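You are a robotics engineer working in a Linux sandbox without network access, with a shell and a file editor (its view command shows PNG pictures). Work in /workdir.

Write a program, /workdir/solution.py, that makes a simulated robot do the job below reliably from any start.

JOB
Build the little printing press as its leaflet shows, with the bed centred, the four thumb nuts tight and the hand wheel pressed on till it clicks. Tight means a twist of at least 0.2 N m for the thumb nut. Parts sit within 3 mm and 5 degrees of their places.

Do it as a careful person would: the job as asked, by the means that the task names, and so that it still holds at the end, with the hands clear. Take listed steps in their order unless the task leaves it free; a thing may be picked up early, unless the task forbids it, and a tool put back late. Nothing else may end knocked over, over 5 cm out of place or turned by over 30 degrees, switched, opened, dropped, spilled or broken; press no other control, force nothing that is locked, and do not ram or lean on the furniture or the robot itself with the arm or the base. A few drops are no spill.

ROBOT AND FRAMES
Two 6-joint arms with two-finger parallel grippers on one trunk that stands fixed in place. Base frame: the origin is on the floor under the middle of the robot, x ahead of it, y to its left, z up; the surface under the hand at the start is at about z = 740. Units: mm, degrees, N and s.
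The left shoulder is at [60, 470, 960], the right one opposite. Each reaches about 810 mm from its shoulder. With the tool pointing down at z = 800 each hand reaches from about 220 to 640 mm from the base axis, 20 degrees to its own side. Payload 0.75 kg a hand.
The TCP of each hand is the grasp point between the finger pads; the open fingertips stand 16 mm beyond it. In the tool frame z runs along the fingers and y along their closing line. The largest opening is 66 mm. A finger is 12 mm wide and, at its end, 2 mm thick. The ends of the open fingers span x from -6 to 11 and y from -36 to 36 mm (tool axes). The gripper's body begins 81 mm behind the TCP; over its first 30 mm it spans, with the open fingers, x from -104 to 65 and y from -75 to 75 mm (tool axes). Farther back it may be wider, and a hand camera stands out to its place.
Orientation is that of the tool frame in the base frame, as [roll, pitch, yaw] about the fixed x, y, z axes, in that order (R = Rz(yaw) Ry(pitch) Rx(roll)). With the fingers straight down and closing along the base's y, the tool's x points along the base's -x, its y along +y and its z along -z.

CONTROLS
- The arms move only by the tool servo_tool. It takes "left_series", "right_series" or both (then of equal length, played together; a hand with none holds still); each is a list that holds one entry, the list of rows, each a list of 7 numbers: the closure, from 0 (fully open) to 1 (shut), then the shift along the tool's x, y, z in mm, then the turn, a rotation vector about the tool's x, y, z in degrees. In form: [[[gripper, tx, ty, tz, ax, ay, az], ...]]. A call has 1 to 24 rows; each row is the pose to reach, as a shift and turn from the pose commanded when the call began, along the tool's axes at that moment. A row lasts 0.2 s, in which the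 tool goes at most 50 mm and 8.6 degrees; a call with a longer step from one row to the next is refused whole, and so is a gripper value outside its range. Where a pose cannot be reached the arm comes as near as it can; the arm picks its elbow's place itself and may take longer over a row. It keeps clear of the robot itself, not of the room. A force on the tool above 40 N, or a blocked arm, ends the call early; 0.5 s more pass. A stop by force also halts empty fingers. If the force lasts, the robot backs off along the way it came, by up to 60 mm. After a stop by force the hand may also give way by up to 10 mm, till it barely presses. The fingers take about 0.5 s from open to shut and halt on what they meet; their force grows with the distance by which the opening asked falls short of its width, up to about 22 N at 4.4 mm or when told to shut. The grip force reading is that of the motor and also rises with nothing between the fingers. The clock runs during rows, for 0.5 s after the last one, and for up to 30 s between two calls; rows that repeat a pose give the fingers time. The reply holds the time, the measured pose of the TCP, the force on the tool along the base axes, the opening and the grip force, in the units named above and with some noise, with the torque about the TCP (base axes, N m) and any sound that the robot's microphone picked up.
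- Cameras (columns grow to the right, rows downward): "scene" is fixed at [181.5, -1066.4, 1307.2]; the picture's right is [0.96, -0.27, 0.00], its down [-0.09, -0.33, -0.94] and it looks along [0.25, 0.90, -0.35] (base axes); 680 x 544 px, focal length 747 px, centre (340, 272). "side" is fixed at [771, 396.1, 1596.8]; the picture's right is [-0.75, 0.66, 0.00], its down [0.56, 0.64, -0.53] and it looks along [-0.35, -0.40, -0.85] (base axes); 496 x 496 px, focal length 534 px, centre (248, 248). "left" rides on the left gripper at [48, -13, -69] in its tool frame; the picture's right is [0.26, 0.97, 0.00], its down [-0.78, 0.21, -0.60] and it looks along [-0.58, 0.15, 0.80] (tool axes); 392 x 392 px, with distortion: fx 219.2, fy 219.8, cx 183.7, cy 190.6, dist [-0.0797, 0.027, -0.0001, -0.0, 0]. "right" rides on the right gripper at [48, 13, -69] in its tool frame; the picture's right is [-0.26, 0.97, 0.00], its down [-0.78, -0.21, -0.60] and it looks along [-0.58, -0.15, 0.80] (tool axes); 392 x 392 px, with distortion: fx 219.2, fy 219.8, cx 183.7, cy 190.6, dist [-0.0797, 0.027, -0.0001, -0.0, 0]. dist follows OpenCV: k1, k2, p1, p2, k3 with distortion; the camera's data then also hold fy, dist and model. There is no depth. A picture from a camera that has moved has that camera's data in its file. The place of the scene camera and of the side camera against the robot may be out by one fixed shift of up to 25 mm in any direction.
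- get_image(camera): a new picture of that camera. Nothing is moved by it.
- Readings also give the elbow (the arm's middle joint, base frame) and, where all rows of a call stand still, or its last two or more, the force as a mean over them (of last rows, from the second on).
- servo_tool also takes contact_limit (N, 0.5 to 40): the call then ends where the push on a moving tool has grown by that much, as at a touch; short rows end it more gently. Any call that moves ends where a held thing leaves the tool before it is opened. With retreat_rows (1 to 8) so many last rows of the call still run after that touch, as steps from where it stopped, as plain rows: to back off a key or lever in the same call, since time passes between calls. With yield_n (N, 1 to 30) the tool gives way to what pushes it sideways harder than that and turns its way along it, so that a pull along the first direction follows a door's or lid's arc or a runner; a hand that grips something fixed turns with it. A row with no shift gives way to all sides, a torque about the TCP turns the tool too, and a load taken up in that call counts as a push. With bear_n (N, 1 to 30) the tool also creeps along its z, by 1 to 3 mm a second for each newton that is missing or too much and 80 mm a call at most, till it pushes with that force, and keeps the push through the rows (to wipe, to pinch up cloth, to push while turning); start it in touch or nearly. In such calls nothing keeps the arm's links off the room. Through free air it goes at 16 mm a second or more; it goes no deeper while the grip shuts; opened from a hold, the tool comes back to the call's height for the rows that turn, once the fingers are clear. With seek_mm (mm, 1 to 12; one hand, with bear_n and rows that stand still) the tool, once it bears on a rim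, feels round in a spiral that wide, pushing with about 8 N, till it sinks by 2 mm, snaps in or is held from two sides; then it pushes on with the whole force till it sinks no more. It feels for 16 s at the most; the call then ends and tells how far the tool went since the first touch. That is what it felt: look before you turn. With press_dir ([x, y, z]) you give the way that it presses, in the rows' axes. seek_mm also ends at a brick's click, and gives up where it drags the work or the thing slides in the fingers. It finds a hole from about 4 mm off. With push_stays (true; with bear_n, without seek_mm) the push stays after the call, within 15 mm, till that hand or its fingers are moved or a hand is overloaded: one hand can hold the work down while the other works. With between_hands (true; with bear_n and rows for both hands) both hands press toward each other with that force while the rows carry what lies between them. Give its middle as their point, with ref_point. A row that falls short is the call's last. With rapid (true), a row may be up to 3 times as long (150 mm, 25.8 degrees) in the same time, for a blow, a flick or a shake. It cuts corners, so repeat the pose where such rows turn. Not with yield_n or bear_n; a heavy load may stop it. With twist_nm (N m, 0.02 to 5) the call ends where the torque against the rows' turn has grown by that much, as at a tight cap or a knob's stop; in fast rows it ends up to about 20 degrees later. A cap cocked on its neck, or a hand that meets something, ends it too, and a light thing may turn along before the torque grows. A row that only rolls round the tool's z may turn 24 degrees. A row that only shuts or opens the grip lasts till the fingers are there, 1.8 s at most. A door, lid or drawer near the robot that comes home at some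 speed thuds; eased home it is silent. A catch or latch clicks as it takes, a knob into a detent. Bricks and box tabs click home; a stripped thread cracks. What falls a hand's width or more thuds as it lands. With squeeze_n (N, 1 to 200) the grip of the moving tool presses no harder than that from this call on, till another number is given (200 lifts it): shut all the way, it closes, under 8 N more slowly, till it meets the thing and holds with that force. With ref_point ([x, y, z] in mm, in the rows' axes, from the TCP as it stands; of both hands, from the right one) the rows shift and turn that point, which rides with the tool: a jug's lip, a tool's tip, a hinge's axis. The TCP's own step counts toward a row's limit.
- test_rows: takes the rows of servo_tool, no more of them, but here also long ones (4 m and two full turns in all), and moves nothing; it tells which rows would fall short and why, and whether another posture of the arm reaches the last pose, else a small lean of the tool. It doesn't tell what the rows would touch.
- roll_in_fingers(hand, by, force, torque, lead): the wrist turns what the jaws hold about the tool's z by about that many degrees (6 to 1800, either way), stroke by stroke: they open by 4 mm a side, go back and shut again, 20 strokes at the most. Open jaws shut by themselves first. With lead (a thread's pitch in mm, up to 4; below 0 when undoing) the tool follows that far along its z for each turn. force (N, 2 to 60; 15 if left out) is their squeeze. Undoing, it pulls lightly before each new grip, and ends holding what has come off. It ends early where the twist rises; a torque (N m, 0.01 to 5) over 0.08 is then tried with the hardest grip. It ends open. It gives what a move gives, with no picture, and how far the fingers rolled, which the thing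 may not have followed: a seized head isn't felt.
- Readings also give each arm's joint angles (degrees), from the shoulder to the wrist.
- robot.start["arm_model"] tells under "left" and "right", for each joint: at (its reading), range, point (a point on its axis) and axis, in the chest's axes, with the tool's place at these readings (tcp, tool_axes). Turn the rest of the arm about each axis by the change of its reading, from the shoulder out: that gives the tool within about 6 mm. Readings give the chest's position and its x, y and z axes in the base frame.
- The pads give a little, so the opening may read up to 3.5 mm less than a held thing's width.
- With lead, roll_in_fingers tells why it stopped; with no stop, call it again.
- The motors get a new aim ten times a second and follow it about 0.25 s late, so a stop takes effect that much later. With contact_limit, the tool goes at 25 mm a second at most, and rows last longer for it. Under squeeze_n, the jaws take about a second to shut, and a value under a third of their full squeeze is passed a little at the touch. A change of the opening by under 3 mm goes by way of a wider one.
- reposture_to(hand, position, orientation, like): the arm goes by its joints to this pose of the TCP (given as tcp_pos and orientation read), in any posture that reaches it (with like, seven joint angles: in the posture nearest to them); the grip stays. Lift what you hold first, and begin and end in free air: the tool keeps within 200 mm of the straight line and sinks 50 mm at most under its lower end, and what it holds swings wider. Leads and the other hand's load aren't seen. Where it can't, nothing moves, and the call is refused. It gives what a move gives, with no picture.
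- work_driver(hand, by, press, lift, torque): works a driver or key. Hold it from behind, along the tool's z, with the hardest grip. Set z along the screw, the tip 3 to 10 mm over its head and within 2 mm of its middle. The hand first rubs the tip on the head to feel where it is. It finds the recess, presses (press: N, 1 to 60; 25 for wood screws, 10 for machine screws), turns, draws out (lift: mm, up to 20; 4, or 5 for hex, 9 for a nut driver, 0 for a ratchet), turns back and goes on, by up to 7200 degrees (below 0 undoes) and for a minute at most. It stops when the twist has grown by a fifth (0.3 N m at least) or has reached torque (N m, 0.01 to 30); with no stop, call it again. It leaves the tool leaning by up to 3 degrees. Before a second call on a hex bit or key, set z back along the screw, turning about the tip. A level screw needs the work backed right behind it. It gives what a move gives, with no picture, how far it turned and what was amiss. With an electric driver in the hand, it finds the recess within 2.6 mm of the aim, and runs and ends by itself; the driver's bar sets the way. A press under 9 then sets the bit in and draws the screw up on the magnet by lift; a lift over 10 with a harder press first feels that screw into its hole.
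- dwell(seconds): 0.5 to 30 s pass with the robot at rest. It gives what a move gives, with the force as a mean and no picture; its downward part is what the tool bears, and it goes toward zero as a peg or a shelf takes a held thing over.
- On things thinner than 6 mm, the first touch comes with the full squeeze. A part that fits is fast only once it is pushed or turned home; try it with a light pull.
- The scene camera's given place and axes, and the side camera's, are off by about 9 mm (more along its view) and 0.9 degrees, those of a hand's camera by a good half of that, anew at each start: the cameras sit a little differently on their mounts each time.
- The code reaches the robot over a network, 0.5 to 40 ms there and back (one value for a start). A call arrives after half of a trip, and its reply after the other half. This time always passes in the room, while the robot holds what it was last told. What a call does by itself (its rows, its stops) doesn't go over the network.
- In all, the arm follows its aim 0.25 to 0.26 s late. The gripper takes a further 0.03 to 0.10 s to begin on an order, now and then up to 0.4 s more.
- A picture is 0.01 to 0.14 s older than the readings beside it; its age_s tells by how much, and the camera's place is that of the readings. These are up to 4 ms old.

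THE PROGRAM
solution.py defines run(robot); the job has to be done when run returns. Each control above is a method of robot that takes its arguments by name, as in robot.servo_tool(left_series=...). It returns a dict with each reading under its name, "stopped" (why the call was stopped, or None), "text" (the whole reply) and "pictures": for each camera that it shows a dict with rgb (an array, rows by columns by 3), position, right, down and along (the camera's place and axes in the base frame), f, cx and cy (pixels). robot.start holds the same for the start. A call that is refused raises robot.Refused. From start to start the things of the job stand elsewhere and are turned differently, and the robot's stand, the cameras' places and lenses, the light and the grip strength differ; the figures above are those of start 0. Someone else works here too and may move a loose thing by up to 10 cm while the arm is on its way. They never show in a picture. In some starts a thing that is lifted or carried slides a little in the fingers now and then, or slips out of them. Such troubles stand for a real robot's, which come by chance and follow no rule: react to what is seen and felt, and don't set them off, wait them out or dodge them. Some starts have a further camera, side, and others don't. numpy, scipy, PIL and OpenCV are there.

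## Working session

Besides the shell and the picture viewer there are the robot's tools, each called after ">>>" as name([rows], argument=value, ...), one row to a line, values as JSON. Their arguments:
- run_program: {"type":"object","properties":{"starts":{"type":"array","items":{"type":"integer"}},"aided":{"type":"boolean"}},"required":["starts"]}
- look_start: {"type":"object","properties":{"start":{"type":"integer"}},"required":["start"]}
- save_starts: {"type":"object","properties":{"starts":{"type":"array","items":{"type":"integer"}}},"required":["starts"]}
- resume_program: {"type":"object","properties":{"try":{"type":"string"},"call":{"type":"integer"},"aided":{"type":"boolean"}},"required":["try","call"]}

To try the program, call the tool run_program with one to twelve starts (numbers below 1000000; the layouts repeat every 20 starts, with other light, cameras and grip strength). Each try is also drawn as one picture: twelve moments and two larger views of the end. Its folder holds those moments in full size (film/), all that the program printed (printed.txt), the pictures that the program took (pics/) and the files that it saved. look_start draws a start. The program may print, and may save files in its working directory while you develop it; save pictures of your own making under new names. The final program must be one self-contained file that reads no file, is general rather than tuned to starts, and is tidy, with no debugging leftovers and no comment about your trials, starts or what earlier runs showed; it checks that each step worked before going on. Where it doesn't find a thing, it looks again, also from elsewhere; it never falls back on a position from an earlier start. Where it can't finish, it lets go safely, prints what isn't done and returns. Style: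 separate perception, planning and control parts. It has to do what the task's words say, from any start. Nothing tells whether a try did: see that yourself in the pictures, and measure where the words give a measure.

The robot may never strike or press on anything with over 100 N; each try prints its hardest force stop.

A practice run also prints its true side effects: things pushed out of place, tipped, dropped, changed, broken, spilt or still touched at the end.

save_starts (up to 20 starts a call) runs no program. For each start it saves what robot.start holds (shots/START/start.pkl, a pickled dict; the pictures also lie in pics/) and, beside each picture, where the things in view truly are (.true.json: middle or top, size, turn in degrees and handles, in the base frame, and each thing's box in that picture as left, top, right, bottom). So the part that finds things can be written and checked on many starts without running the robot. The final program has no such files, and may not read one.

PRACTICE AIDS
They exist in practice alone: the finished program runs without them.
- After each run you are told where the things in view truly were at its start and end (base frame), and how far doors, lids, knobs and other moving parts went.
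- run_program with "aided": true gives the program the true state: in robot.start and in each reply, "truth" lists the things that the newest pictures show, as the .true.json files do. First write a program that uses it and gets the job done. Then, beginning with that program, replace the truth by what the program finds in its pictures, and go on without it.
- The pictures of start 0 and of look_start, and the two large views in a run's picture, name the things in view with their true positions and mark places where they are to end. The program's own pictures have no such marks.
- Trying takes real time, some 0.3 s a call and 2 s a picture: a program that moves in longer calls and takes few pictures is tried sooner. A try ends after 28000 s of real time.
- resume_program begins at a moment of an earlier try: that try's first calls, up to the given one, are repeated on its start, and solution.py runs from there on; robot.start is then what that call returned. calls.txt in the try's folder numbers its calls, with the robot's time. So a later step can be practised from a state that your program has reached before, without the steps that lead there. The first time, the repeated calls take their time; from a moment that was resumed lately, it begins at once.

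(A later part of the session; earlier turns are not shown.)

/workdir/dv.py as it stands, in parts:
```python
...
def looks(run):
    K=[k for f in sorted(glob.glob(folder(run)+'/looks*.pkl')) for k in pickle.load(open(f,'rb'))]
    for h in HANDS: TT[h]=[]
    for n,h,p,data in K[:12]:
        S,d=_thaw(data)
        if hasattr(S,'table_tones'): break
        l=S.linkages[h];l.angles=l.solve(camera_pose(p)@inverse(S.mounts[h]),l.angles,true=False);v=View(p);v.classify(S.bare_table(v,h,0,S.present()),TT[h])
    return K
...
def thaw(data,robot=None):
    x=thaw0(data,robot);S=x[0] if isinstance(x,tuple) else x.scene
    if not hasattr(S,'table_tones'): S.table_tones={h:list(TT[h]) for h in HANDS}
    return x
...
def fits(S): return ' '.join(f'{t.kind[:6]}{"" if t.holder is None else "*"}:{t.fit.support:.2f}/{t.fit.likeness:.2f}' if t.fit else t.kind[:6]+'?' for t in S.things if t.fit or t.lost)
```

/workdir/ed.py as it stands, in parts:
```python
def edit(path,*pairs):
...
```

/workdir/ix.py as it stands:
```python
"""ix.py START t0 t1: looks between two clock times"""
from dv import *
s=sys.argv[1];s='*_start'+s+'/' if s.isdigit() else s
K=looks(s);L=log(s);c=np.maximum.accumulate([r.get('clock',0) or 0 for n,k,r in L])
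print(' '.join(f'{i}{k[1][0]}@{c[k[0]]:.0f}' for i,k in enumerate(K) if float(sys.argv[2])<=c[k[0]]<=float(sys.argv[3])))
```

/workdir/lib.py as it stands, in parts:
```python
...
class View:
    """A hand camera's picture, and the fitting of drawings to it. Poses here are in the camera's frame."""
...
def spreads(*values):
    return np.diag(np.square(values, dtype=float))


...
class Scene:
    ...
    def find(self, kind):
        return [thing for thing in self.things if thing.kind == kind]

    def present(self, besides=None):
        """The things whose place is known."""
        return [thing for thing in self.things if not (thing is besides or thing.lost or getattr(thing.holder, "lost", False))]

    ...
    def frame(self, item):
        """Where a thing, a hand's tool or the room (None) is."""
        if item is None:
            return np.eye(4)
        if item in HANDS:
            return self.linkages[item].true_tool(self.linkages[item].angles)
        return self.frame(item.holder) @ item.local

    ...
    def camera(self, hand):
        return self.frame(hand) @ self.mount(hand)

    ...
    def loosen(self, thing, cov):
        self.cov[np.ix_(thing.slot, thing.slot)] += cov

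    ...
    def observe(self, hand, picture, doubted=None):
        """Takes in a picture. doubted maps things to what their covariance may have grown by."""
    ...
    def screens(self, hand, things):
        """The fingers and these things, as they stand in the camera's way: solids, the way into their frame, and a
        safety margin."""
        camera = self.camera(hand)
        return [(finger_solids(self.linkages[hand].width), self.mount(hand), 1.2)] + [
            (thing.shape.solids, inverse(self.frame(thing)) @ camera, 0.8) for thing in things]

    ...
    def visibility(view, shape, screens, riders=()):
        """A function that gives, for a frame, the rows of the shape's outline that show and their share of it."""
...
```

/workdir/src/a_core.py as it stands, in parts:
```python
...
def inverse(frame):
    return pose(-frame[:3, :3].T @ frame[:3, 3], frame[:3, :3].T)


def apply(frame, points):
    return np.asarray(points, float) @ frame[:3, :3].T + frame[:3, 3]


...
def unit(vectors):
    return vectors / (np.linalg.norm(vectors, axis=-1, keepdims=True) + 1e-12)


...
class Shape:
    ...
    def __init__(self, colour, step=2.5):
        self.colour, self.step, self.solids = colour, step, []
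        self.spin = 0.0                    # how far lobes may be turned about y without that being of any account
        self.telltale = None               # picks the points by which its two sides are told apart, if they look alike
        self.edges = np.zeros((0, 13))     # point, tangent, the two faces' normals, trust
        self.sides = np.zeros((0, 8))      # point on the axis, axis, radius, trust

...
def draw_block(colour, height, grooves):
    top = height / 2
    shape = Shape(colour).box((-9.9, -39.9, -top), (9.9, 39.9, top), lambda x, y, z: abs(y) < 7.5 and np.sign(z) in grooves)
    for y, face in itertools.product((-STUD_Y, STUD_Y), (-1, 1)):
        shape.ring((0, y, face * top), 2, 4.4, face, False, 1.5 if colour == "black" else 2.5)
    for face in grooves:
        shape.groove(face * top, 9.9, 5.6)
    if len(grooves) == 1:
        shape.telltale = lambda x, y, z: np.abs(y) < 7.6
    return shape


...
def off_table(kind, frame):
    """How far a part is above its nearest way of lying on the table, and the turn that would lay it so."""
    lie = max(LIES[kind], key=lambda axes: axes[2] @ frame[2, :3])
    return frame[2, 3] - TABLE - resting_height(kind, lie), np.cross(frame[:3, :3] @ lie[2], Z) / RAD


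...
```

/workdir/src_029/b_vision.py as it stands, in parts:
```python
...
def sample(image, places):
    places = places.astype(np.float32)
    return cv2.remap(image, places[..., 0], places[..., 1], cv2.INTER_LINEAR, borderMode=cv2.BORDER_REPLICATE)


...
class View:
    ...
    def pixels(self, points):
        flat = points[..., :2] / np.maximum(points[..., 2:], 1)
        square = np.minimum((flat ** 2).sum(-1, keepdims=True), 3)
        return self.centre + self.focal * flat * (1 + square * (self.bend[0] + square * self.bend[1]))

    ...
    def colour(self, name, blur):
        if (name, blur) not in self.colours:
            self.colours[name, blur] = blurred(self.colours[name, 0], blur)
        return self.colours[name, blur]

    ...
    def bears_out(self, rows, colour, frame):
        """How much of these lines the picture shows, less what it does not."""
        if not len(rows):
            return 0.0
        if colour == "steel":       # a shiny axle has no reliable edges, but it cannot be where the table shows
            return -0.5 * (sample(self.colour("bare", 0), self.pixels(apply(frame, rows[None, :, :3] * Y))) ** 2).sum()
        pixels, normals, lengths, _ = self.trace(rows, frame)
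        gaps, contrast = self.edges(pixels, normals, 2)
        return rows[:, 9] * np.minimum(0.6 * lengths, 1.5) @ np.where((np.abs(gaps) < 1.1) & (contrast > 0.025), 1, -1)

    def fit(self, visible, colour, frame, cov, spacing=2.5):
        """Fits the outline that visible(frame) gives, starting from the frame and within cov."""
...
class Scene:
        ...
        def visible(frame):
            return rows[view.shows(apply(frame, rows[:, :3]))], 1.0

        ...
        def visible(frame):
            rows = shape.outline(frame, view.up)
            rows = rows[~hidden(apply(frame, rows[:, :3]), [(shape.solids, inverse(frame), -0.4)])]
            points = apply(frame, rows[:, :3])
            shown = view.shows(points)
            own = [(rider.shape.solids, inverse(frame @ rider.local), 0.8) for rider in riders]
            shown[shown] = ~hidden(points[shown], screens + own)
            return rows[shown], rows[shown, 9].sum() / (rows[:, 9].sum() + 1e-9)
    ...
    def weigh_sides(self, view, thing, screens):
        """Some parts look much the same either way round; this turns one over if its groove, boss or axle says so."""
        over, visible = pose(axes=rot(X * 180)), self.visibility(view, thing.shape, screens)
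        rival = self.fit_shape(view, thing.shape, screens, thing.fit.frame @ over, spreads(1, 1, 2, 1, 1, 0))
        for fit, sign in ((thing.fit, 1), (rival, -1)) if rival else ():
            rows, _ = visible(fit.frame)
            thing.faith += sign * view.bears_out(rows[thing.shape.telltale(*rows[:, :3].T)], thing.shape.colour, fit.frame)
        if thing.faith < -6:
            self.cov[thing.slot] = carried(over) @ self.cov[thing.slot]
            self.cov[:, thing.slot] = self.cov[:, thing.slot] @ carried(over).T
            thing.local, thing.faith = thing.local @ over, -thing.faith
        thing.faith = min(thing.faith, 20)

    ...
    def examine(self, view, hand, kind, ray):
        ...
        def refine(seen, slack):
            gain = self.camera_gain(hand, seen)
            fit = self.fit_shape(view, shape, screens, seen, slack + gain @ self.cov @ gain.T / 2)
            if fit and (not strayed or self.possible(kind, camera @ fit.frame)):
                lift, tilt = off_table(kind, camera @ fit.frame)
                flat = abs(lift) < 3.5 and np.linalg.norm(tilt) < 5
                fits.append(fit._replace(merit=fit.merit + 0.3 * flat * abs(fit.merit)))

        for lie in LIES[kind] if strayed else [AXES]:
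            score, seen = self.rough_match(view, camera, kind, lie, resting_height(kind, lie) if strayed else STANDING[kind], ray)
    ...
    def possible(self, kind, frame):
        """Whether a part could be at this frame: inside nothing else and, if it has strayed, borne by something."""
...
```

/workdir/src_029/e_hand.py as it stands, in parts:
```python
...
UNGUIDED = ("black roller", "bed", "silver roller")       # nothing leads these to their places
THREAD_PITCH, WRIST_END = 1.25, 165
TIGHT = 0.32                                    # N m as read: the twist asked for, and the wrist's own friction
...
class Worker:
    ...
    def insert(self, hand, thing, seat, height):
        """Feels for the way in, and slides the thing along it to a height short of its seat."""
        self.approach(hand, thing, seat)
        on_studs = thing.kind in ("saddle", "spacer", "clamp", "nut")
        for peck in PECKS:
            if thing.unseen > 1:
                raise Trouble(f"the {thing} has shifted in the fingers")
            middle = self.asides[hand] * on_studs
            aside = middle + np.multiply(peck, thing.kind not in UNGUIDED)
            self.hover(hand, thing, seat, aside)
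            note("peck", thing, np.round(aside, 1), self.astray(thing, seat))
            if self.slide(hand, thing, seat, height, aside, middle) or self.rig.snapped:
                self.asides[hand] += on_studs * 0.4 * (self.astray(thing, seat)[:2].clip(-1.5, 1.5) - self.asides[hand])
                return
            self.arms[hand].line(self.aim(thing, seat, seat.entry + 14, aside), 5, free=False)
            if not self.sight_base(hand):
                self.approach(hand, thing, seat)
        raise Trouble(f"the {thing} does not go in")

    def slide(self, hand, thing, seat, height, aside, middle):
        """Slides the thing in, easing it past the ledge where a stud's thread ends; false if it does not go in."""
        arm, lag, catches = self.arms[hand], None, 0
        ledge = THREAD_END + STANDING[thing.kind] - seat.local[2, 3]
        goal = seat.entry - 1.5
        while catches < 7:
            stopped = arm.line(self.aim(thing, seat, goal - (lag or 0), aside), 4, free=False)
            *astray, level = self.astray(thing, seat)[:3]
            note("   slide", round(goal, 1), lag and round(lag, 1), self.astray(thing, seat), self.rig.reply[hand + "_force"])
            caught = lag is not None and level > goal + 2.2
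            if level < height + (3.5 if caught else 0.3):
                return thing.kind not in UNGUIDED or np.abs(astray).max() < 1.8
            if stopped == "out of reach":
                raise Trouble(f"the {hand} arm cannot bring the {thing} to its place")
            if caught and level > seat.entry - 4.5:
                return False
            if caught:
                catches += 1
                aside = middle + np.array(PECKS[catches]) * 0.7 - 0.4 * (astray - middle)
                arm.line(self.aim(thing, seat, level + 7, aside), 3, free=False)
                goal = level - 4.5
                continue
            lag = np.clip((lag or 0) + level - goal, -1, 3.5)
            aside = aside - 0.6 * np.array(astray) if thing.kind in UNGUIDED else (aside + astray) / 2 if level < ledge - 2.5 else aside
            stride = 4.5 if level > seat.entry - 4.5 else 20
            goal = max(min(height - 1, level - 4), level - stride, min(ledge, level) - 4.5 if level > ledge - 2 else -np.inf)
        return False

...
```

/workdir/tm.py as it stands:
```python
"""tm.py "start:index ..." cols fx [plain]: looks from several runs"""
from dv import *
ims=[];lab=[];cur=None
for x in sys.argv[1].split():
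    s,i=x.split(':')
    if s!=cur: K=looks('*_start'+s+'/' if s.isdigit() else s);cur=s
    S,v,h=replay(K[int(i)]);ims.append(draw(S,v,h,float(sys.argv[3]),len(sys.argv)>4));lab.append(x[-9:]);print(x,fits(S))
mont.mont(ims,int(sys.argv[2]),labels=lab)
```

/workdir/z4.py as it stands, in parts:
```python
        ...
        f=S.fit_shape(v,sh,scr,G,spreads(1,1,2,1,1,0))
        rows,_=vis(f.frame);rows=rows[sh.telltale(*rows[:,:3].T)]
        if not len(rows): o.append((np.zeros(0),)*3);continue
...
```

```bash
cd /workdir && cat > e_.py <<'E'
from ed import edit
edit('src/a_core.py',
("shape.telltale = lambda x, y, z: np.abs(y) < 7.6","shape.telltale = lambda x, y, z: (np.abs(y) < 7.6) * np.where(np.abs(x) < 9, 3, 1)"),
("# picks the points by which its two sides are told apart, if they look alike","# how much each point counts in telling its two sides apart, if they look alike"))
edit('src/b_vision.py',
("""            rows, _ = visible(fit.frame)
            thing.faith += sign * view.bears_out(rows[thing.shape.telltale(*rows[:, :3].T)], thing.shape.colour, fit.frame)
""","""            rows, _ = visible(fit.frame)
            rows = np.repeat(rows, thing.shape.telltale(*rows[:, :3].T), 0)
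            thing.faith += sign * view.bears_out(rows, thing.shape.colour, fit.frame)
"""),
("""        if colour == "steel":       # a shiny axle has no reliable edges, but it cannot be where the table shows
            return -0.5 * (sample(self.colour("bare", 0), self.pixels(apply(frame, rows[None, :, :3] * Y))) ** 2).sum()
""","""        if colour == "steel":       # a shiny axle has no reliable edges, but it hides the table that shows beside it
            beside = rows[:, :3] * Y + np.multiply.outer([[-1], [0], [1]], 11 * unit(np.cross(inverse(frame)[:3, 3], Y)))
            left, middle, right = sample(self.colour("bare", 0), self.pixels(apply(frame, beside)))
            return 0.5 * (np.minimum(left, right) * (1 - middle) - middle ** 2).sum()
"""),
("""            if fit and (not strayed or self.possible(kind, camera @ fit.frame)):
                lift, tilt = off_table(kind, camera @ fit.frame)
                flat = abs(lift) < 3.5 and np.linalg.norm(tilt) < 5
                fits.append(fit._replace(merit=fit.merit + 0.3 * flat * abs(fit.merit)))
""","""            if fit and (not strayed or self.possible(kind, camera @ fit.frame)):
                lift, tilt = off_table(kind, camera @ fit.frame)
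                flat = abs(lift) < 3.5 and np.linalg.norm(tilt) < 5
                unturned = kind == "silver roller" and any((camera @ fit.frame)[:, 1] @ t.local[:, 1] > 0 for t in strayed)
                fits.append(fit._replace(merit=fit.merit + 0.3 * (int(flat) + unturned) * abs(fit.merit)))
"""))
edit('src/e_hand.py',
("""THREAD_PITCH, WRIST_END""","""DROOP = np.array([1.4, -0.5])                   # how the hand sinks and swerves as it starts to push the wheel on
THREAD_PITCH, WRIST_END"""),
("middle = self.asides[hand] * on_studs\n","middle = self.asides[hand] * on_studs - DROOP * (thing.kind == \"wheel\")\n"),
("return thing.kind not in UNGUIDED or np.abs(astray).max() < 1.8","return np.abs(astray).max() < (1.8 if thing.kind in UNGUIDED else 3.5 if thing.kind == \"wheel\" else np.inf)"))
E
python3 e_.py && ./mk.sh t2.py && sed -i 's/rows=rows\[sh.telltale(\*rows\[:,:3\].T)\]/rows=np.repeat(rows,sh.telltale(*rows[:,:3].T),0)/; s/((1.1,1,1),.*):/((1.1,1,1),):/' z4.py && timeout 500 python3 z4.py; sed -n '/== 7 bed/,/== 11/p' runs/029_start127/notes.txt | cut -c1-150 | grep -v -E "stroke|slide"; grep "seated bed" runs/029_start127/notes.txt;  OMP_NUM_THREADS=1 timeout 300 python3 ix.py 127 730 1000
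```

```text
[4.  4.4 4.8 5.2 5.6 6.  6.4 6.8 7.2]
[35.7  8.5 21.8 92.9 93.9 89.8 18.7  8.8 10.9]
1.1 1 1
    clampD 2 [22.5 34.3] 28.0
    clampS 28 [-21.4  -1.5   3.2   5.4  11.6  12.9  14.3] 18.0
    clampU 49 [31.5 33.8 34.9 36.8 37.1 38.  38.1] 43.0
    nutD 7 [12.5 18.1 18.3 23.6 24.2 24.4 24.8] 24.0
    nutS 21 [-4.4 -4.  -0.1  2.4  7.   7.4 10.4] 14.0
    nutU 41 [ 7.9 16.9 19.1 19.2 21.  23.5 23.7] 26.0
    saddleS 7 [-9.  -1.6  5.2  6.2  6.4  9.7 36.4] 6.0
    saddleU 19 [-19.8   0.2   9.2  19.4  23.5  25.6  27.6] 30.0
== 7 bed call 537 clock 755.4 real 903
pick right silver roller [ 688.1 -141.2  759.9] tilt 34 32 30.8 772.1
ARMED silver roller {'in': 'sweep', 'share': 0.567278353758733}
TROUBLE let go on purpose 776.6 
DROPPED silver roller [439.3   0.5 879.6]
pick right silver roller [426.1   0.8 755.1] tilt 43 32 30.9 848.0
peck silver roller [0. 0.] [ 0.3  0.1  8.9  0.  -0.1  0. ]
peck silver roller [0. 0.] [ 0.  -0.1  8.9  0.2 -0.3  0. ]
peck silver roller [0. 0.] [ 0.1 -0.9  7.5  0.1 -0.4  0.3]
peck silver roller [0. 0.] [-0.3  0.8  7.  -0.4  0.1 -0.2]
peck silver roller [-0.  0.] [-0.6 -0.3  9.7 -0.  -0.5  0.1]
peck silver roller [-0. -0.] [-0.1 -0.   9.6  0.3 -0.2  0.3]
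seated silver roller [-1.4  0.1  0.5  0.  -0.4  0. ] [82.9 33.9 86.4] 908.3
== 8 silver roller call 633 clock 908.3 real 1126
pick left clamp [320.9 219.  750.8] tilt 0 20 19.3 922.0
ARMED clamp {'in': 'sweep', 'share': 0.7944847279173277}
TROUBLE let go on purpose 928.6 
DROPPED clamp [341.9  90.1 896.8]
pick left clamp [362.9 128.3 751.2] tilt 32 20 19.3 954.8
pick left clamp [349.8 216.  779.8] tilt 48 20 19.0 987.6
pick left clamp [349.7 218.6 751.2] tilt 0 20 19.1 1011.2
peck clamp [-0.2 -0.3] [-0.7 -0.3 39.3  0.1  0.5 -0. ]
peck clamp [-0.2 -0.3] [-0.5 -0.3 40.9  0.3  0.4 -0.1]
seated clamp [-0.2 -0.1  0.6 -0.1  0.   0.1] [98.3 69.  58.9] 1046.3
== 9 clamp call 731 clock 1046.3 real 1314
TROUBLE the fingers do not get down about the clamp 1057.0 
pick right clamp [ 245.7 -153.2  751.1] tilt 1 20 19.2 1068.0
ARMED clamp {'in': 'sweep', 'share': 0.5082159232184541}
TROUBLE let go on purpose 1072.9 
DROPPED clamp [280.3 -95.7 892.4]
TROUBLE the fingers do not get down about the clamp 1092.5 
pick right clamp [ 266.1 -115.   750.8] tilt 16 20 19.4 1101.9
peck clamp [-0.2 -0. ] [-0.4 -0.3 41.2 -0.2 -0.2  0. ]
seated clamp [-0.2  0.2  0.2 -0.1 -0.2  0.1] [97.3 79.7 52.5] 1121.6
== 10 clamp call 790 clock 1121.6 real 1429
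pick left nut [559.2 278.3 747.3] tilt 0 26 25.4 1134.6
ARMED nut {'in': 'sweep', 'share': 0.5548260551447386}
TROUBLE let go on purpose 1138.8 
DROPPED nut [457.2 133.3 872.6]
pick left nut [497.6 177.7 747.2] tilt 0 26 25.5 1155.0
peck nut [ 0. -0.] [ 0.2  0.1 20.7  0.3  0.  -0.2]
peck nut [ 0. -0.] [ 0.3 -0.1 19.   0.6  0.   0.3]
seated nut [0.3 0.3 7.4 0.  0.1 0. ] [ 87.   74.2 100. ] 1174.2
   wring [0.19, 0.13, 0.09, 0.11, 0.19, 0.27, 0.3] None
   wring [0.25, 0.21, 0.18, 0.16, 0.04, 0.22, 0.29] None
   wring [0.3, 0.24, 0.2, 0.16, 0.04, 0.11, 0.21] None
tight 0.3 [-0.2  0.1  1.3 -0.2  0.4  0. ] 1303.5
== 11 nut call 931 clock 1303.5 real 1689
seated bed [ 0.6 -0.5 -0.2  0.1  0.1 -0.2] [100.   71.7  80.6] 755.4
134l@730 135l@733 136l@734 137l@740 138l@744 139l@746 140l@755 141r@765 142r@766 143r@774 144l@787 145l@795 146l@815 147r@840 148r@842 149r@849 150r@853 151r@856 152r@862 153r@869 154r@872 155r@874 156r@877 157r@885 158r@894 159r@900 160r@908 161l@917 162l@918 163l@923 164l@934 165l@937 166l@950 167l@951 168l@956 169l@963 170l@969 171l@974 172l@982 173l@984 174l@989 175l@997
```

```bash
cd /workdir && OMP_NUM_THREADS=1 timeout 400 python3 tm.py "127:140 127:144 127:146 127:147 127:149 127:150 127:160 127:164" 4 1.2; sed -n '/== 7 bed/,/== 8/p' runs/029_start127/notes.txt | cut -c1-150 | grep -E "peck|slide"
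```

```text
127:140 base:0.98/0.83 clamp:1.00/0.76 spacer*:1.00/0.38 bed*:1.00/0.72 rest*:0.93/0.29 saddle*:0.89/0.24 silver:0.83/0.42 rest*:1.00/0.80 spacer*:0.97/0.61
127:144 base:0.97/0.75 spacer*:1.00/0.41 bed*:0.97/0.72 rest*:0.95/0.56 nut:0.88/0.84 silver? wheel:0.88/0.56
127:146 base:0.70/0.61 nut:0.93/0.88 saddle*:0.72/0.43 spacer*:1.00/0.41 bed*:0.92/0.54 rest*:0.95/0.25 nut:1.00/0.79 silver:0.76/0.41 wheel:0.94/0.78 spacer*:0.90/0.36
127:147 base:0.90/0.66 nut:1.00/0.85 spacer*:0.63/0.39 nut:0.97/0.79 bed*:0.95/0.41 rest*:0.89/0.26 silver:0.94/0.44
127:149 nut:0.93/0.78 spacer*:0.93/0.30 nut:0.89/0.76 bed*:0.97/0.50 rest*:0.97/0.34 silver*:0.83/0.36 black *:1.00/0.74
127:150 base:0.99/0.78 spacer*:0.88/0.52 rest*:0.92/0.60 silver*:0.76/0.38
127:160 spacer*:1.00/0.41 silver*:0.83/0.34 spacer*:1.00/0.71
127:164 base:0.96/0.65 nut:0.91/0.84 nut:0.96/0.87 clamp? saddle*:0.64/0.26 spacer*:0.97/0.58 rest*:0.91/0.22 nut:0.89/0.86 rest*:0.86/0.29 wheel:0.90/0.61 spacer*:1.00/0.26
peck silver roller [0. 0.] [ 0.3  0.1  8.9  0.  -0.1  0. ]
   slide 4.5 None [ 1.   0.1  3.7  0.1 -0.2  0. ] [0.1, 0.8, 3.1]
   slide -0.8 -0.8 [-0.6 -0.2  0.6 -0.3  0.1 -0. ] [-6.3, -8.9, 1.3]
   slide -3.4 0.6 [-2.   1.   0.5 -0.   0.7 -0.1] [1.8, 1.9, 9.1]
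peck silver roller [0. 0.] [ 0.  -0.1  8.9  0.2 -0.3  0. ]
   slide 4.5 None [ 1.2  0.   4.5 -0.2 -0.2 -0.2] [1.0, 2.3, 4.0]
   slide 0.0 0.0 [ 0.2  0.6  0.6  0.1 -0.  -0.1] [-4.2, -6.3, 4.6]
   slide -3.4 0.6 [-2.   0.9  1.   0.3  0.6 -0.1] [-3.0, -5.8, 7.2]
peck silver roller [0. 0.] [ 0.1 -0.9  7.5  0.1 -0.4  0.3]
   slide 4.5 None [-0.3 -0.5  3.3  0.1 -0.3  0.2] [-2.7, -2.8, 1.7]
   slide -1 -1.0 [-1.1  0.9  0.5  0.2 -0.1  0.2] [-3.6, -4.6, 4.3]
   slide -3.5 0.5 [-2.7  1.6  0.6  0.5  0.6  0.2] [0.6, 2.5, 10.4]
peck silver roller [0. 0.] [-0.3  0.8  7.  -0.4  0.1 -0.2]
   slide 4.5 None [-0.9  2.6  7.6  0.2  0.4 -0.3] [-1.0, -0.7, 2.0]
   slide 3.1 3.1 [-2.3  0.2  3.7  0.2  0.4 -0.3] [-0.5, -3.4, 4.2]
   slide -0.8 3.5 [-2.4  0.6  2.1  0.4  0.7 -0. ] [1.2, -0.8, 7.9]
peck silver roller [-0.  0.] [-0.6 -0.3  9.7 -0.  -0.5  0.1]
   slide 4.5 None [-1.2 -0.7  5.  -0.2 -0.  -0. ] [-0.5, 0.4, 2.7]
   slide 0.5 0.5 [-0.5  0.   1.2 -0.1 -0.  -0.2] [0.6, 1.3, 2.8]
   slide -2.8 1.2 [-2.   0.8  0.8 -0.   0.6 -0.2] [-0.6, 0.6, 7.4]
peck silver roller [-0. -0.] [-0.1 -0.   9.6  0.3 -0.2  0.3]
   slide 4.5 None [-0.5 -0.8  3.2 -0.1 -0.1  0.2] [0.3, 0.4, 3.3]
   slide -1 -1.0 [-0.3  0.1  0.7 -0.1  0.2  0.1] [0.5, 0.1, 5.3]
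   slide -3.3 0.7 [-1.7  0.7  0.7 -0.   0.6  0. ] [0.9, 1.1, 8.4]
```

View /workdir/v/a.png

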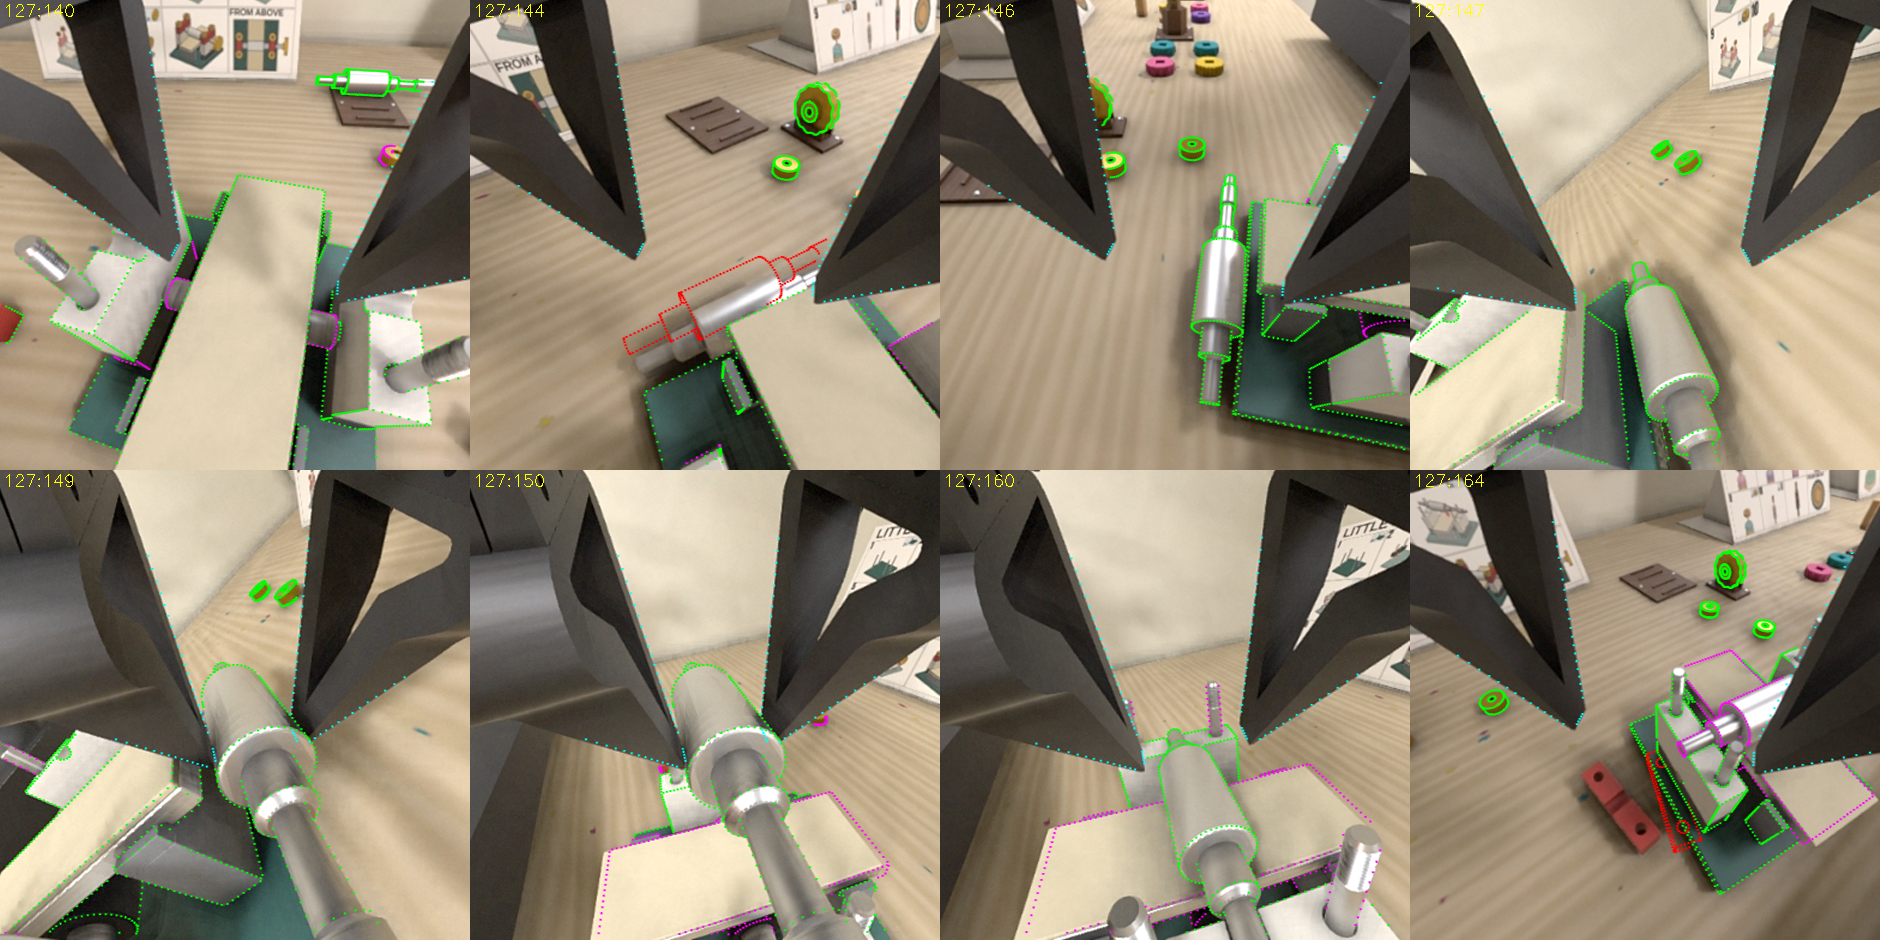

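```bash
cd /workdir && ls runs/028_start114 | grep -v -E "^state|^looks"; cat runs/028_start114/printed.txt | head -20; grep -h "seated bed" runs/02[5-9]_start*/notes.txt | cut -c1-70 | awk '{printf "%s | ", $0; if(NR%3==0)print ""}' | sed 's/seated bed //g'
```

```text
calls.txt
film
film.png
log.pkl
notes.txt
pics
printed.txt
solution.py
TROUBLE a part slipped out of the fingers 272.2 
DROPPED rest [470.2 406.2 790.9]
BUILT
clock 1288.6 real 2195
[ 0.5 -0.5 -0.5 -0.   0.2  0.3] [100.   70.2  77.8] 445.5 | [ 0.7 -0.9  0.2  0.1  0.2 -0. ] [99.3 69.5 77.1] 511.9 | [ 0.2  0.2 -0.3  0.  -0.1 -0.1] [99.5 64.5 76.4] 558.7 | 
[ 0.8 -1.1  0.1  0.  -0.1 -0.1] [100.   71.1  79.9] 510.6 | [-0.9 -0.8  0.2  0.2  0.1 -0.1] [99.4 72.8 81.9] 704.1 | [-0.8  1.  -0.5 -0.1 -0.2  0.1] [99.4 66.8 72.2] 761.7 | 
[-0.7 -1.9 -0.   0.2 -0.2 -0. ] [99.3 69.9 85.4] 704.1 | [ 0.1 -1.3 -0.2  0.1 -0.1 -0. ] [96.7 67.7 78.5] 673.8 | [ 0.5  0.5 -0.5 -0.1 -0.1  0.2] [100.   69.3  69.2] 525.1 | 
[ 0.5 -0.2 -0.1  0.1 -0.1  0. ] [100.   71.4  79.2] 589.3 | [ 0.1 -0.6 -0.2  0.1 -0.   0.1] [100.   74.   79.2] 728.9 | [ 0.4  1.1  0.1  0.   0.3 -0.2] [99.5 70.8 86.8] 624.9 | 
[ 0.7 -0.1 -0.1  0.1 -0.1 -0.1] [97.3 74.  79.2] 615.7 | [-1.1 -1.6 -0.5 -0.1 -0.  -0.1] [100.   64.9  72.2] 454.6 | [-1.2 -2.3 -0.4  0.  -0.2 -0.2] [100.   72.9  71.5] 799.8 | 
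[-1.  -2.9 -0.7  0.4 -0.3  0. ] [92.1 67.6 91.7] 804.2 | [ 0.8 -1.9 -0.4  0.1  0.   0.1] [98.9 70.5 76.4] 857.3 | [ 1.  -0.7 -0.3 -0.1 -0.1 -0. ] [99.5 66.4 79.9] 638.3 | 
[ 0.3 -1.1 -0.1  0.2 -0.1 -0.3] [98.7 68.7 79.2] 611.7 | [-0.  -0.9  0.   0.2  0.  -0.1] [96.9 67.5 75. ] 683.1 | [-0.7 -2.1 -0.3  0.   0.  -0.1] [99.4 70.2 79.2] 513.9 | 
[-0.2 -1.2  0.2  0.1 -0.1  0.2] [99.3 72.  77.1] 579.9 | [ 1.2 -0.5 -0.3 -0.2 -0.1  0. ] [100.   70.3  77.8] 441.9 | [-0.5 -2.3 -0.4  0.   0.2  0. ] [99.4 68.6 77.8] 558.5 | 
[-0.1  0.1 -0.2  0.1 -0.2 -0.1] [99.3 71.7 81.9] 583.1 | [ 0.8 -1.9  0.  -0.   0.2 -0.2] [98.9 74.3 75. ] 488.1 | [ 0.9 -0.5 -0.2  0.1  0.   0. ] [100.   62.6  79.2] 562.7 | 
[ 0.9 -0.9 -0.2  0.1 -0.1 -0.2] [99.3 69.8 79.2] 602.4 | [ 0.4  0.9 -0.3 -0.1 -0.2 -0.3] [100.   57.3  71.7] 426.4 | [ 0.  -1.9  0.1  0.   0.   0. ] [96.2 58.2 79.2] 457.1 | 
[-0.1  0.5  0.   0.1 -0.1 -0.1] [98.8 63.4 77.8] 457.6 | [-0.1 -0.2 -0.2  0.2 -0.1 -0.3] [97.9 71.  80.6] 478.4 | [-0.1 -0.3 -0.1  0.1 -0.   0.1] [98.7 70.4 79.9] 511.8 | 
[ 0.1  0.2 -0.  -0.  -0.1 -0.3] [98.6 69.4 73.6] 493.7 | [ 1.  -0.6 -0.4  0.1 -0.1 -0.1] [96.8 71.2 76.4] 748.1 | [ 0.1 -1.  -0.2  0.1  0.1 -0. ] [99.4 71.6 77.8] 464.7 | 
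[-0.8 -1.7 -0.2 -0.  -0.1 -0.1] [99.4 67.5 79.2] 458.8 | [-0.3 -1.7 -0.1  0.1 -0.1 -0.1] [99.3 70.8 81.2] 521.9 | [ 0.1 -2.1 -0.4  0.  -0.2  0.1] [100.   67.   75.7] 512.5 | 
[ 0.6 -0.5 -0.2  0.1  0.1 -0.2] [100.   71.7  80.6] 755.4 | [ 0.3  0.3 -0.3  0.2 -0.  -0.2] [99.3 69.3 78.5] 623.9 | [ 0.3  1.3 -0.2  0.1  0.2  0.1] [98.8 70.5 88.2] 748.3 | 
[ 0.6 -0.2 -0.3  0.1 -0.2 -0.1] [100.   62.3  76.4] 501.8 | [-0.1 -2.5  0.2  0.1  0.4 -0. ] [96.1 70.4 77.8] 749.0 | [-0.2 -2.3  0.1  0.2 -0.8  0.2] [93.8 65.4 95.2] 752.8 | 
[-0.4 -1.  -0.1  0.   0.  -0. ] [99.3 67.7 72.9] 422.9 | [ 0.2  0.1 -0.1  0.1 -0.   0.1] [99.3 74.  79.2] 471.1 | [-0.7 -1.6  0.3  0.1 -0.1 -0.1] [99.4 71.7 79.2] 657.8 | 
[-0.2 -2.8 -0.4 -0.1  0.2 -0.2] [98.8 63.5 74.3] 565.3 | [-0.  -3.5 -0.6  0.2 -0.2 -0.1] [95.9 62.  91.1] 569.0 | [-0.6 -1.2 -0.4  0.  -0.1  0.1] [99.4 63.2 77.1] 619.2 | 
[ 1.1 -0.8 -0.1  0.1 -0.  -0. ] [100.  68.  75.] 615.3 | 
```

```bash
cd /workdir && cat > z5.py <<'E'
from dv import *
for s in sys.argv[1:]:
    K=looks('*_start'+s+'/');o=[]
    for i,(n,h,p,data) in enumerate(K):
        S,d=thaw(data)
        R=[t for t in S.find('bed') if isinstance(t.holder,Thing)]
        if not R: continue
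        t=R[0];v=View(p);C=inverse(S.camera(h))
        rows,_=S.visibility(v,t.shape,S.screens(h,S.present(t)))(C@S.frame(t))
        ends=[((rows[:,1]*sg*t.local[1,1]>79.9)&(rows[:,2]>0)).sum() for sg in(-1,1)]
        if max(ends)<9: continue
        S.discover=lambda *a:None
        S.loosen(t,spreads(1.5,5,0,0,0,1))
        v=S.observe(h,p,d)
        o.append(f"{i}{h[0]}{'N'*int(ends[0]>8)}{'F'*int(ends[1]>8)}:"+(f"{t.local[0,3]:.1f},{t.local[1,3]:.1f}" if t.fit else '-'))
    print(s,' '.join(o),flush=True)
E
(OMP_NUM_THREADS=1 timeout 560 python3 z5.py 114 115 116 127 > v/o1.txt &) ; OMP_NUM_THREADS=1 timeout 560 python3 z5.py 117 118 126 129; sleep 15; cat v/o1.txt
```

```text
117 78lF:0.0,-1.4 82rNF:-0.2,-0.9 83rNF:0.1,-1.2 84rNF:-0.1,-1.3 88lF:-0.2,-0.7 89lF:-0.2,-0.8 94rF:0.2,-1.6 95rF:0.2,-1.7 102lF:0.5,-0.5 103lN:-0.1,-0.7 104lN:-0.0,-0.7 105lN:-0.1,-0.8 106lN:0.0,-0.7 107lN:-0.0,-0.7 108lN:-0.0,-0.8 109lN:0.0,-1.0 111lF:0.2,-1.0 120lNF:0.4,-0.8 121lNF:0.3,-0.6 122lNF:0.3,-0.8 123lN:-0.1,-0.7 124lN:0.1,-0.6 125lN:0.1,-0.8 126lN:0.0,-0.9 127lN:0.1,-0.8 128lN:0.1,-0.8 129lN:0.0,-1.0 130lNF:0.2,-0.7 131lNF:0.1,-0.8 135rN:0.6,-0.7 136rN:0.5,-0.8 137rNF:0.4,-0.8 138rN:0.1,-0.9 139rN:0.3,-1.1 140rN:0.3,-0.9 141rN:0.3,-1.4 142rN:0.2,-1.1 143rN:0.3,-1.2 144rN:0.2,-1.2 146rNF:0.8,-1.1 155rN:- 156rN:- 157rN:0.6,-1.0 158rN:-0.1,-1.0 159rN:0.2,-1.1 160rN:0.1,-1.1 161rN:0.1,-1.0 162rN:0.1,-1.0 163rN:0.1,-1.0 164rN:0.2,-1.2 170rF:-0.0,-1.0 171rF:2.1,-0.4 172rF:1.3,-0.8 173rF:2.8,-0.3 174rF:1.4,-0.5 175rF:2.4,0.2 177rF:0.2,-0.9
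118 79lF:-0.1,1.3 83rNF:-0.0,1.1 84rNF:0.2,1.8 85rNF:0.2,1.3 96rF:-0.1,1.2 102lN:0.3,1.5 104lNF:0.4,1.5 105lN:-0.0,1.4 106lN:0.0,1.5 107lN:0.0,1.4 108lN:0.0,1.5 109lN:-0.0,1.4 110lN:-0.0,1.4 111lN:0.0,1.5 120lNF:0.4,1.7 121lNF:0.3,1.6 122lNF:0.3,1.5 123lN:0.0,1.3 124lN:0.1,1.0 125lN:0.1,1.0 126lN:0.1,0.9 127lN:0.1,1.0 128lN:0.0,0.9 129lN:-0.0,1.0 130lNF:0.2,1.5 131lNF:0.2,1.3 135rN:1.0,1.7 137rNF:0.5,1.4 138rN:-0.3,1.1 139rN:0.1,1.4 140rN:-0.0,1.3 141rN:-0.2,1.4 142rN:-0.1,1.3 143rN:-0.3,1.4 144rN:0.0,1.5 146rNF:0.8,1.3 155rN:0.7,1.4 156rN:0.7,1.4 157rN:0.5,1.2 158rN:0.6,1.4 159rN:-0.1,1.2 160rN:-0.4,1.1 161rN:-0.3,1.1 162rN:-0.2,1.1 163rN:-0.2,1.1 164rN:-0.3,1.2 165rN:-0.4,1.1 172rF:1.0,0.5 173rF:0.7,0.4 175rF:0.4,1.7
126 93lF:0.1,-1.6 102rNF:0.2,-2.1 103rNF:0.2,-2.1 104rNF:0.2,-2.0 114rF:0.8,-2.0 115rF:0.3,-1.9 135lF:0.5,-2.5 136lN:-0.0,-2.0 137lN:0.3,-2.1 138lN:0.5,-2.2 139lN:0.6,-2.3 140lN:0.6,-2.3 141lN:0.5,-2.2 142lN:0.5,-2.3 144lF:0.6,-2.1 148rF:0.9,-1.7 154rNF:0.1,-2.1 156rNF:0.2,-1.8 157rNF:0.2,-2.0 158rF:1.0,-1.6 159rF:0.7,-1.7 160rN:0.5,-2.4 161rN:0.5,-2.4 162rN:0.9,-1.8 163rN:0.8,-1.8 164rF:1.0,-1.8 165rF:1.0,-1.7 170rNF:-0.2,-2.0 172rNF:-0.3,-1.8 173rNF:0.0,-1.9 174rF:0.9,-1.6 175rF:0.8,-1.6 176rN:0.5,-2.1 177rN:0.4,-2.3 178rN:0.7,-1.9 179rN:0.7,-1.9 180rF:0.5,-1.8 181rF:1.0,-1.7 182rN:0.8,-2.2 183rN:- 188rF:3.4,-3.2 190rF:0.7,-1.5 191rF:0.7,-1.5 192rF:0.8,-1.6 193rN:0.5,-2.2 194rN:0.6,-2.2 195rN:0.7,-1.8 196rN:0.7,-1.8 197rF:0.4,-1.9 198rF:0.9,-1.7 199rN:0.7,-2.1 200rN:-
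129 137lF:0.3,2.1 144rNF:0.1,1.7 145rNF:0.5,2.3 146rNF:0.3,2.3 150lNF:1.0,2.5 151lF:0.5,2.4 166rF:0.6,1.7 167rF:0.6,1.6 177lN:0.8,2.0 178lN:0.7,2.2 184lF:1.1,1.8 185lNF:0.3,1.9 186lN:0.5,2.0 187lN:0.4,2.0 188lN:0.5,2.1 189lN:0.4,2.1 190lN:0.4,2.1 191lN:0.4,2.0 193lF:0.7,1.6 198rF:-0.1,2.2 199rF:-0.1,2.1 200rF:0.2,2.2 201rF:0.3,2.0 202rF:0.6,2.4 203rF:0.8,1.6 204rF:- 205rF:0.5,2.6
114 106lF:0.9,0.2 110rNF:1.1,-0.2 111rNF:1.1,0.1 112rNF:1.3,0.1 130lF:1.4,0.2 131lN:0.9,0.0 132lN:1.0,-0.4 133lN:0.9,-0.4 134lN:0.9,-0.4 135lN:1.0,-0.3 136lN:0.9,-0.5 137lN:1.0,-0.5 139lF:1.3,-0.1 143lNF:1.5,0.2 144lNF:1.5,0.2 145lNF:1.6,0.1 146lN:1.0,-0.5 147lN:1.2,-0.4 148lN:1.1,-0.3 149lN:1.0,-0.4 150lN:1.0,-0.3 151lN:1.0,-0.3 152lN:1.1,-0.3 153lNF:1.3,0.1 154lNF:1.3,0.0 155lNF:1.5,0.2 159rN:1.7,-0.1 160rN:1.4,-0.1 161rNF:1.7,-0.1 162rN:1.0,0.0 163rN:1.2,-0.0 164rN:1.0,-0.0 165rN:1.1,-0.0 166rN:1.1,-0.1 167rN:1.0,-0.0 168rN:0.9,0.1 170rNF:1.8,-0.2 179rN:1.6,-0.1 180rN:1.5,-0.1 181rN:1.4,0.0 182rN:0.9,-0.4 183rN:0.9,-0.3 184rN:0.9,-0.2 185rN:0.9,-0.3 186rN:0.9,-0.4 187rN:0.9,-0.2 188rN:0.9,-0.3 194rF:0.8,0.1 195rF:1.5,-0.1 196rF:2.4,-0.2 197rF:1.5,-0.4 198rF:1.4,-0.3 199rF:1.4,0.2 201rF:1.3,0.2
115 112lF:1.0,-0.3 116rNF:0.6,-0.7 117rNF:1.1,-0.1 118rNF:0.9,-0.7 122lF:1.1,0.1 123lF:1.0,-0.1 136lNF:1.6,-0.5 137lN:0.9,-0.2 138lN:0.9,-0.3 139lN:0.9,-0.3 140lN:0.9,-0.3 141lN:0.9,-0.4 142lN:1.0,-0.3 143lN:1.0,-0.2 145lF:1.3,-0.5 149lNF:1.6,-0.2 150lNF:1.4,-0.3 151lNF:1.6,-0.4 152lN:1.1,-0.6 153lN:1.1,-0.9 154lN:1.1,-0.9 155lN:1.1,-0.8 156lN:1.1,-0.8 157lN:1.1,-0.8 158lN:1.1,-0.9 159lNF:1.4,-0.3 160lNF:1.3,-0.4 165rNF:1.3,-0.5 169rN:1.6,-0.2 170rNF:- 171rNF:1.3,-0.3 172rN:0.9,-0.3 173rN:1.1,-0.4 174rN:1.1,-0.6 175rN:1.0,-0.4 176rN:1.0,-0.5 177rN:1.0,-0.6 178rN:1.1,-0.6 187rN:1.4,-0.4 188rN:1.6,-0.4 189rN:1.5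,-0.5 190rN:0.9,-0.8 191rN:0.9,-0.8 192rN:0.9,-0.7 193rN:0.8,-0.6 194rN:0.8,-0.8 195rN:0.8,-0.7 196rN:0.9,-0.7 198rF:2.0,-0.3 202rF:0.9,-0.2 203rF:2.4,0.8 204rF:1.5,0.5 206rF:1.5,-0.3
116 74lF:0.4,1.9 78rNF:0.6,0.5 79rNF:0.6,0.3 80rNF:0.5,0.2 81rNF:0.6,0.1 97lN:0.8,0.4 99lNF:1.0,0.5 100lN:0.3,0.4 101lN:0.5,0.4 102lN:0.6,0.5 103lN:0.6,0.5 104lN:0.6,0.6 105lN:0.7,0.5 106lN:0.7,0.6 108lF:0.8,0.7 112lNF:1.2,0.3 113lNF:1.1,0.4 114lNF:1.0,0.3 115lN:0.5,0.6 116lN:0.8,0.5 117lN:0.8,0.5 118lN:0.8,0.5 119lN:0.8,0.4 120lN:0.9,0.3 121lN:0.9,0.3 122lNF:1.0,0.6 123lNF:1.0,0.2 132rN:1.4,0.5 133rNF:1.2,0.5 134rNF:1.3,0.4 135rN:0.8,0.9 136rN:0.9,0.6 137rN:0.7,0.5 138rN:0.8,0.6 139rN:0.7,0.9 140rN:0.6,0.5 141rN:0.6,0.5 143rNF:1.4,0.4 152rN:1.3,0.4 153rN:1.3,0.2 154rN:1.4,0.3 155rN:0.7,0.3 156rN:0.6,0.2 157rN:0.6,0.2 158rN:0.7,0.2 159rN:0.7,0.2 160rN:0.6,0.3 161rN:0.8,0.2 163rF:1.3,0.5 167rF:0.9,0.7 168rF:0.8,0.4 169rF:0.8,0.4 170rF:0.8,0.5 171rF:0.7,0.5 172rF:0.8,0.4 174rF:1.4,0.4
127 140lF:0.6,0.2 144lF:0.7,0.2 145lF:0.6,0.2 146lF:1.1,0.5 147rF:0.3,-0.1 150rNF:0.3,-3.9 151rNF:0.4,-3.7 152rNF:1.0,-3.4 153rNF:1.2,-3.4 155rNF:0.4,-3.9 156rNF:0.3,-3.5 157rNF:0.7,-4.1 158rNF:0.9,-3.3 159rNF:1.7,-3.6 160rNF:0.9,-3.5 161lNF:1.1,-3.4 164lNF:0.8,-3.7 165lF:0.3,-4.2 169lN:0.4,-4.1 170lN:0.6,-4.3 186rF:0.6,-3.4 189rF:0.9,-4.1 190rN:0.6,-4.1 191rF:0.5,-3.3 193rF:0.5,-1.9 196rF:1.0,-3.5 197rF:0.8,-3.5 198rF:0.6,-4.2 210lF:1.0,-4.1 211lN:0.6,-3.9 212lN:0.6,-3.9 213lN:0.6,-3.9 214lN:0.6,-3.8 215lN:0.6,-3.9 216lN:0.6,-3.8 217lN:0.6,-3.8 221lF:1.1,-4.1 225rF:- 226rN:- 227rF:0.1,-3.8 233rNF:0.6,-3.9 234rN:- 235rN:- 236rNF:0.7,-3.9 237rF:0.4,-3.7 238rF:0.4,-3.7 239rN:0.9,-4.3 240rN:0.9,-4.3 241rN:0.8,-4.1 242rN:0.9,-4.1 243rF:1.2,-3.9 244rF:0.9,-3.7 245rF:0.5,-4.0 246rNF:- 250rNF:0.7,-4.1 252rN:- 253rNF:1.4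,-4.4 254rF:1.3,-4.5 255rF:1.3,-4.4 256rN:1.3,-4.9 257rN:1.4,-4.9 260rF:1.8,-4.5 261rF:1.6,-4.0 262rN:1.4,-4.8
```

```bash
cd /workdir && sed -n '/== 6 spacer/,$p' runs/029_start131/notes.txt | cut -c1-150; OMP_NUM_THREADS=1 timeout 300 python3 ix.py 131 0 3000 | tr ' ' '\n' | tail -n 150 | head -60 | tr '\n' ' '
```

```text
== 6 spacer call 391 clock 527.2 real 636
pick left nut [555.  255.2 747.4] tilt 0 26 25.3 540.7
pick left nut [503.  221.3 747.4] tilt 0 26 25.3 559.7
press bed [653.9 250.2 752.9] [-3.8, 0.9, 9.5]
drawn bed [566.  280.6 753.3] [13.3, -5.7, -4.6]
pick left bed [572.3 278.1 745.2] tilt 0 58 57.4 594.9
ARMED bed {'in': 'sweep', 'share': 0.8665109739269817}
TROUBLE let go on purpose 602.0 
DROPPED bed [334.5  13.8 891.8]
TROUBLE a bed is not to be found 935.0 
TROUBLE a bed is not to be found 1267.4 
81l@445 82l@447 83l@451 84l@454 85l@456 86l@475 87r@482 88r@483 89r@498 90r@502 91r@504 92r@508 93r@511 94r@513 95r@527 96l@535 97l@536 98l@542 99l@545 100l@551 101l@554 102l@556 103l@561 104l@564 105l@570 106l@574 107l@582 108l@587 109l@588 110l@596 111l@608 112l@612 113l@617 114r@626 115l@633 116r@640 117l@648 118r@655 119l@661 120r@667 121l@674 122r@681 123l@689 124r@694 125l@700 126l@703 127r@709 128r@712 129l@717 130l@719 131r@725 132r@727 133l@732 134l@736 135r@744 136r@748 137l@753 138r@757 139l@762 140r@768 
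```

```bash
cd /workdir && cat rd.py; OMP_NUM_THREADS=1 timeout 400 python3 tm.py "131:111 131:112 131:113 131:114 131:115 131:116 131:117 131:118" 4 1.2
```

```text
"""rd.py "start:idx:kind ..." : what the stray detector makes of a thing"""
from dv import *
ims=[];lab=[]
for x in sys.argv[1].split(';'):
    s,i,kind=x.split(':');K=looks(f'*_start{s}/');n,h,p,data=K[int(i)];S,d=thaw(data);v=S.observe(h,p,d)
    u=min([t for t in S.find(kind) if t.holder is None],key=lambda t:(not t.lost,not t.fit,np.linalg.norm(S.frame(t)[:3,3]-S.camera(h)[:3,3])));F=u.local.copy()
    print(x,F[:3,3],F[2,:3],u.fit and np.array(u.fit[3:])*[100,100,100,1,1])
    u.lost=True;u.fit=None;u.local=shifted(F,(0,900,0));S.hints=[];S.sought=None;S.missing=lambda:[kind]
    fs=S.fit_shape
    def fit_shape(*a):
        f=fs(*a)
        if f: G=S.camera(h)@f.frame;print('      ',G[:3,3],G[2,:3],G[:3,1],np.array(f[3:])*[100,100,100,1,1],S.possible(kind,G))
        return f
    S.fit_shape=fit_shape;S.discover(v,h)
    for t in S.hints: print('   hint',t.frame[:3,3],offset(F,t.frame),t.clear,round(t.score,2))
    if S.hints: u.local=max(S.hints,key=lambda t:t.score).frame
    ims.append(draw(S,v,h,1.5));lab.append(x)
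mont.mont(ims,3,labels=lab)
131:111 base:0.97/0.55 spacer*:0.98/0.71 saddle*:0.79/0.34 bed? rest*:0.85/0.22 nut:0.93/0.68 nut:0.99/0.84 clamp:0.88/0.64 spacer*:0.95/0.32 black *:0.91/0.55 wheel:0.89/0.60 silver:0.62/0.42 rest*:0.81/0.62
131:112 base:0.97/0.84 spacer*:0.81/0.41 saddle*:0.97/0.29 bed? clamp:1.00/0.81 nut:0.81/0.86 spacer*:0.91/0.50 black *:0.95/0.63 rest*:1.00/0.76
131:113 base:0.89/0.81 spacer*:0.99/0.61 saddle*:0.77/0.45 bed? rest*:0.62/0.22 nut:0.93/0.83 spacer*:0.99/0.47 black *:0.98/0.49 rest*:0.83/0.28
131:114 base:0.84/0.66 spacer*:0.80/0.37 bed? rest*:0.85/0.42 clamp:1.00/0.81 nut:1.00/0.88 spacer*:1.00/0.77 black *:0.89/0.73 rest*:0.99/0.52
131:115 base:0.94/0.81 spacer*:0.79/0.46 saddle*:0.95/0.28 nut:0.97/0.85 bed? clamp:1.00/0.81 nut:0.86/0.75 nut:0.85/0.87 clamp:1.00/0.66 spacer*:0.94/0.50 black *:0.93/0.59 wheel:0.71/0.56 rest*:1.00/0.75
131:116 base:0.73/0.60 spacer*:0.71/0.40 bed? rest*:0.68/0.39 nut:0.87/0.77 nut:0.82/0.88 black *:0.90/0.77 rest*:1.00/0.51
131:117 base:0.70/0.50 spacer*:0.95/0.81 saddle*:0.63/0.35 bed? nut:0.89/0.67 nut:0.95/0.86 clamp:0.97/0.65 spacer*:1.00/0.51 black *:0.94/0.57 wheel:0.89/0.57
131:118 base:0.97/0.83 spacer*:0.96/0.48 bed? rest*:0.89/0.32 nut:0.95/0.87 nut:0.91/0.87 spacer*:1.00/0.62 black *:0.97/0.71 rest*:1.00/0.62
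```

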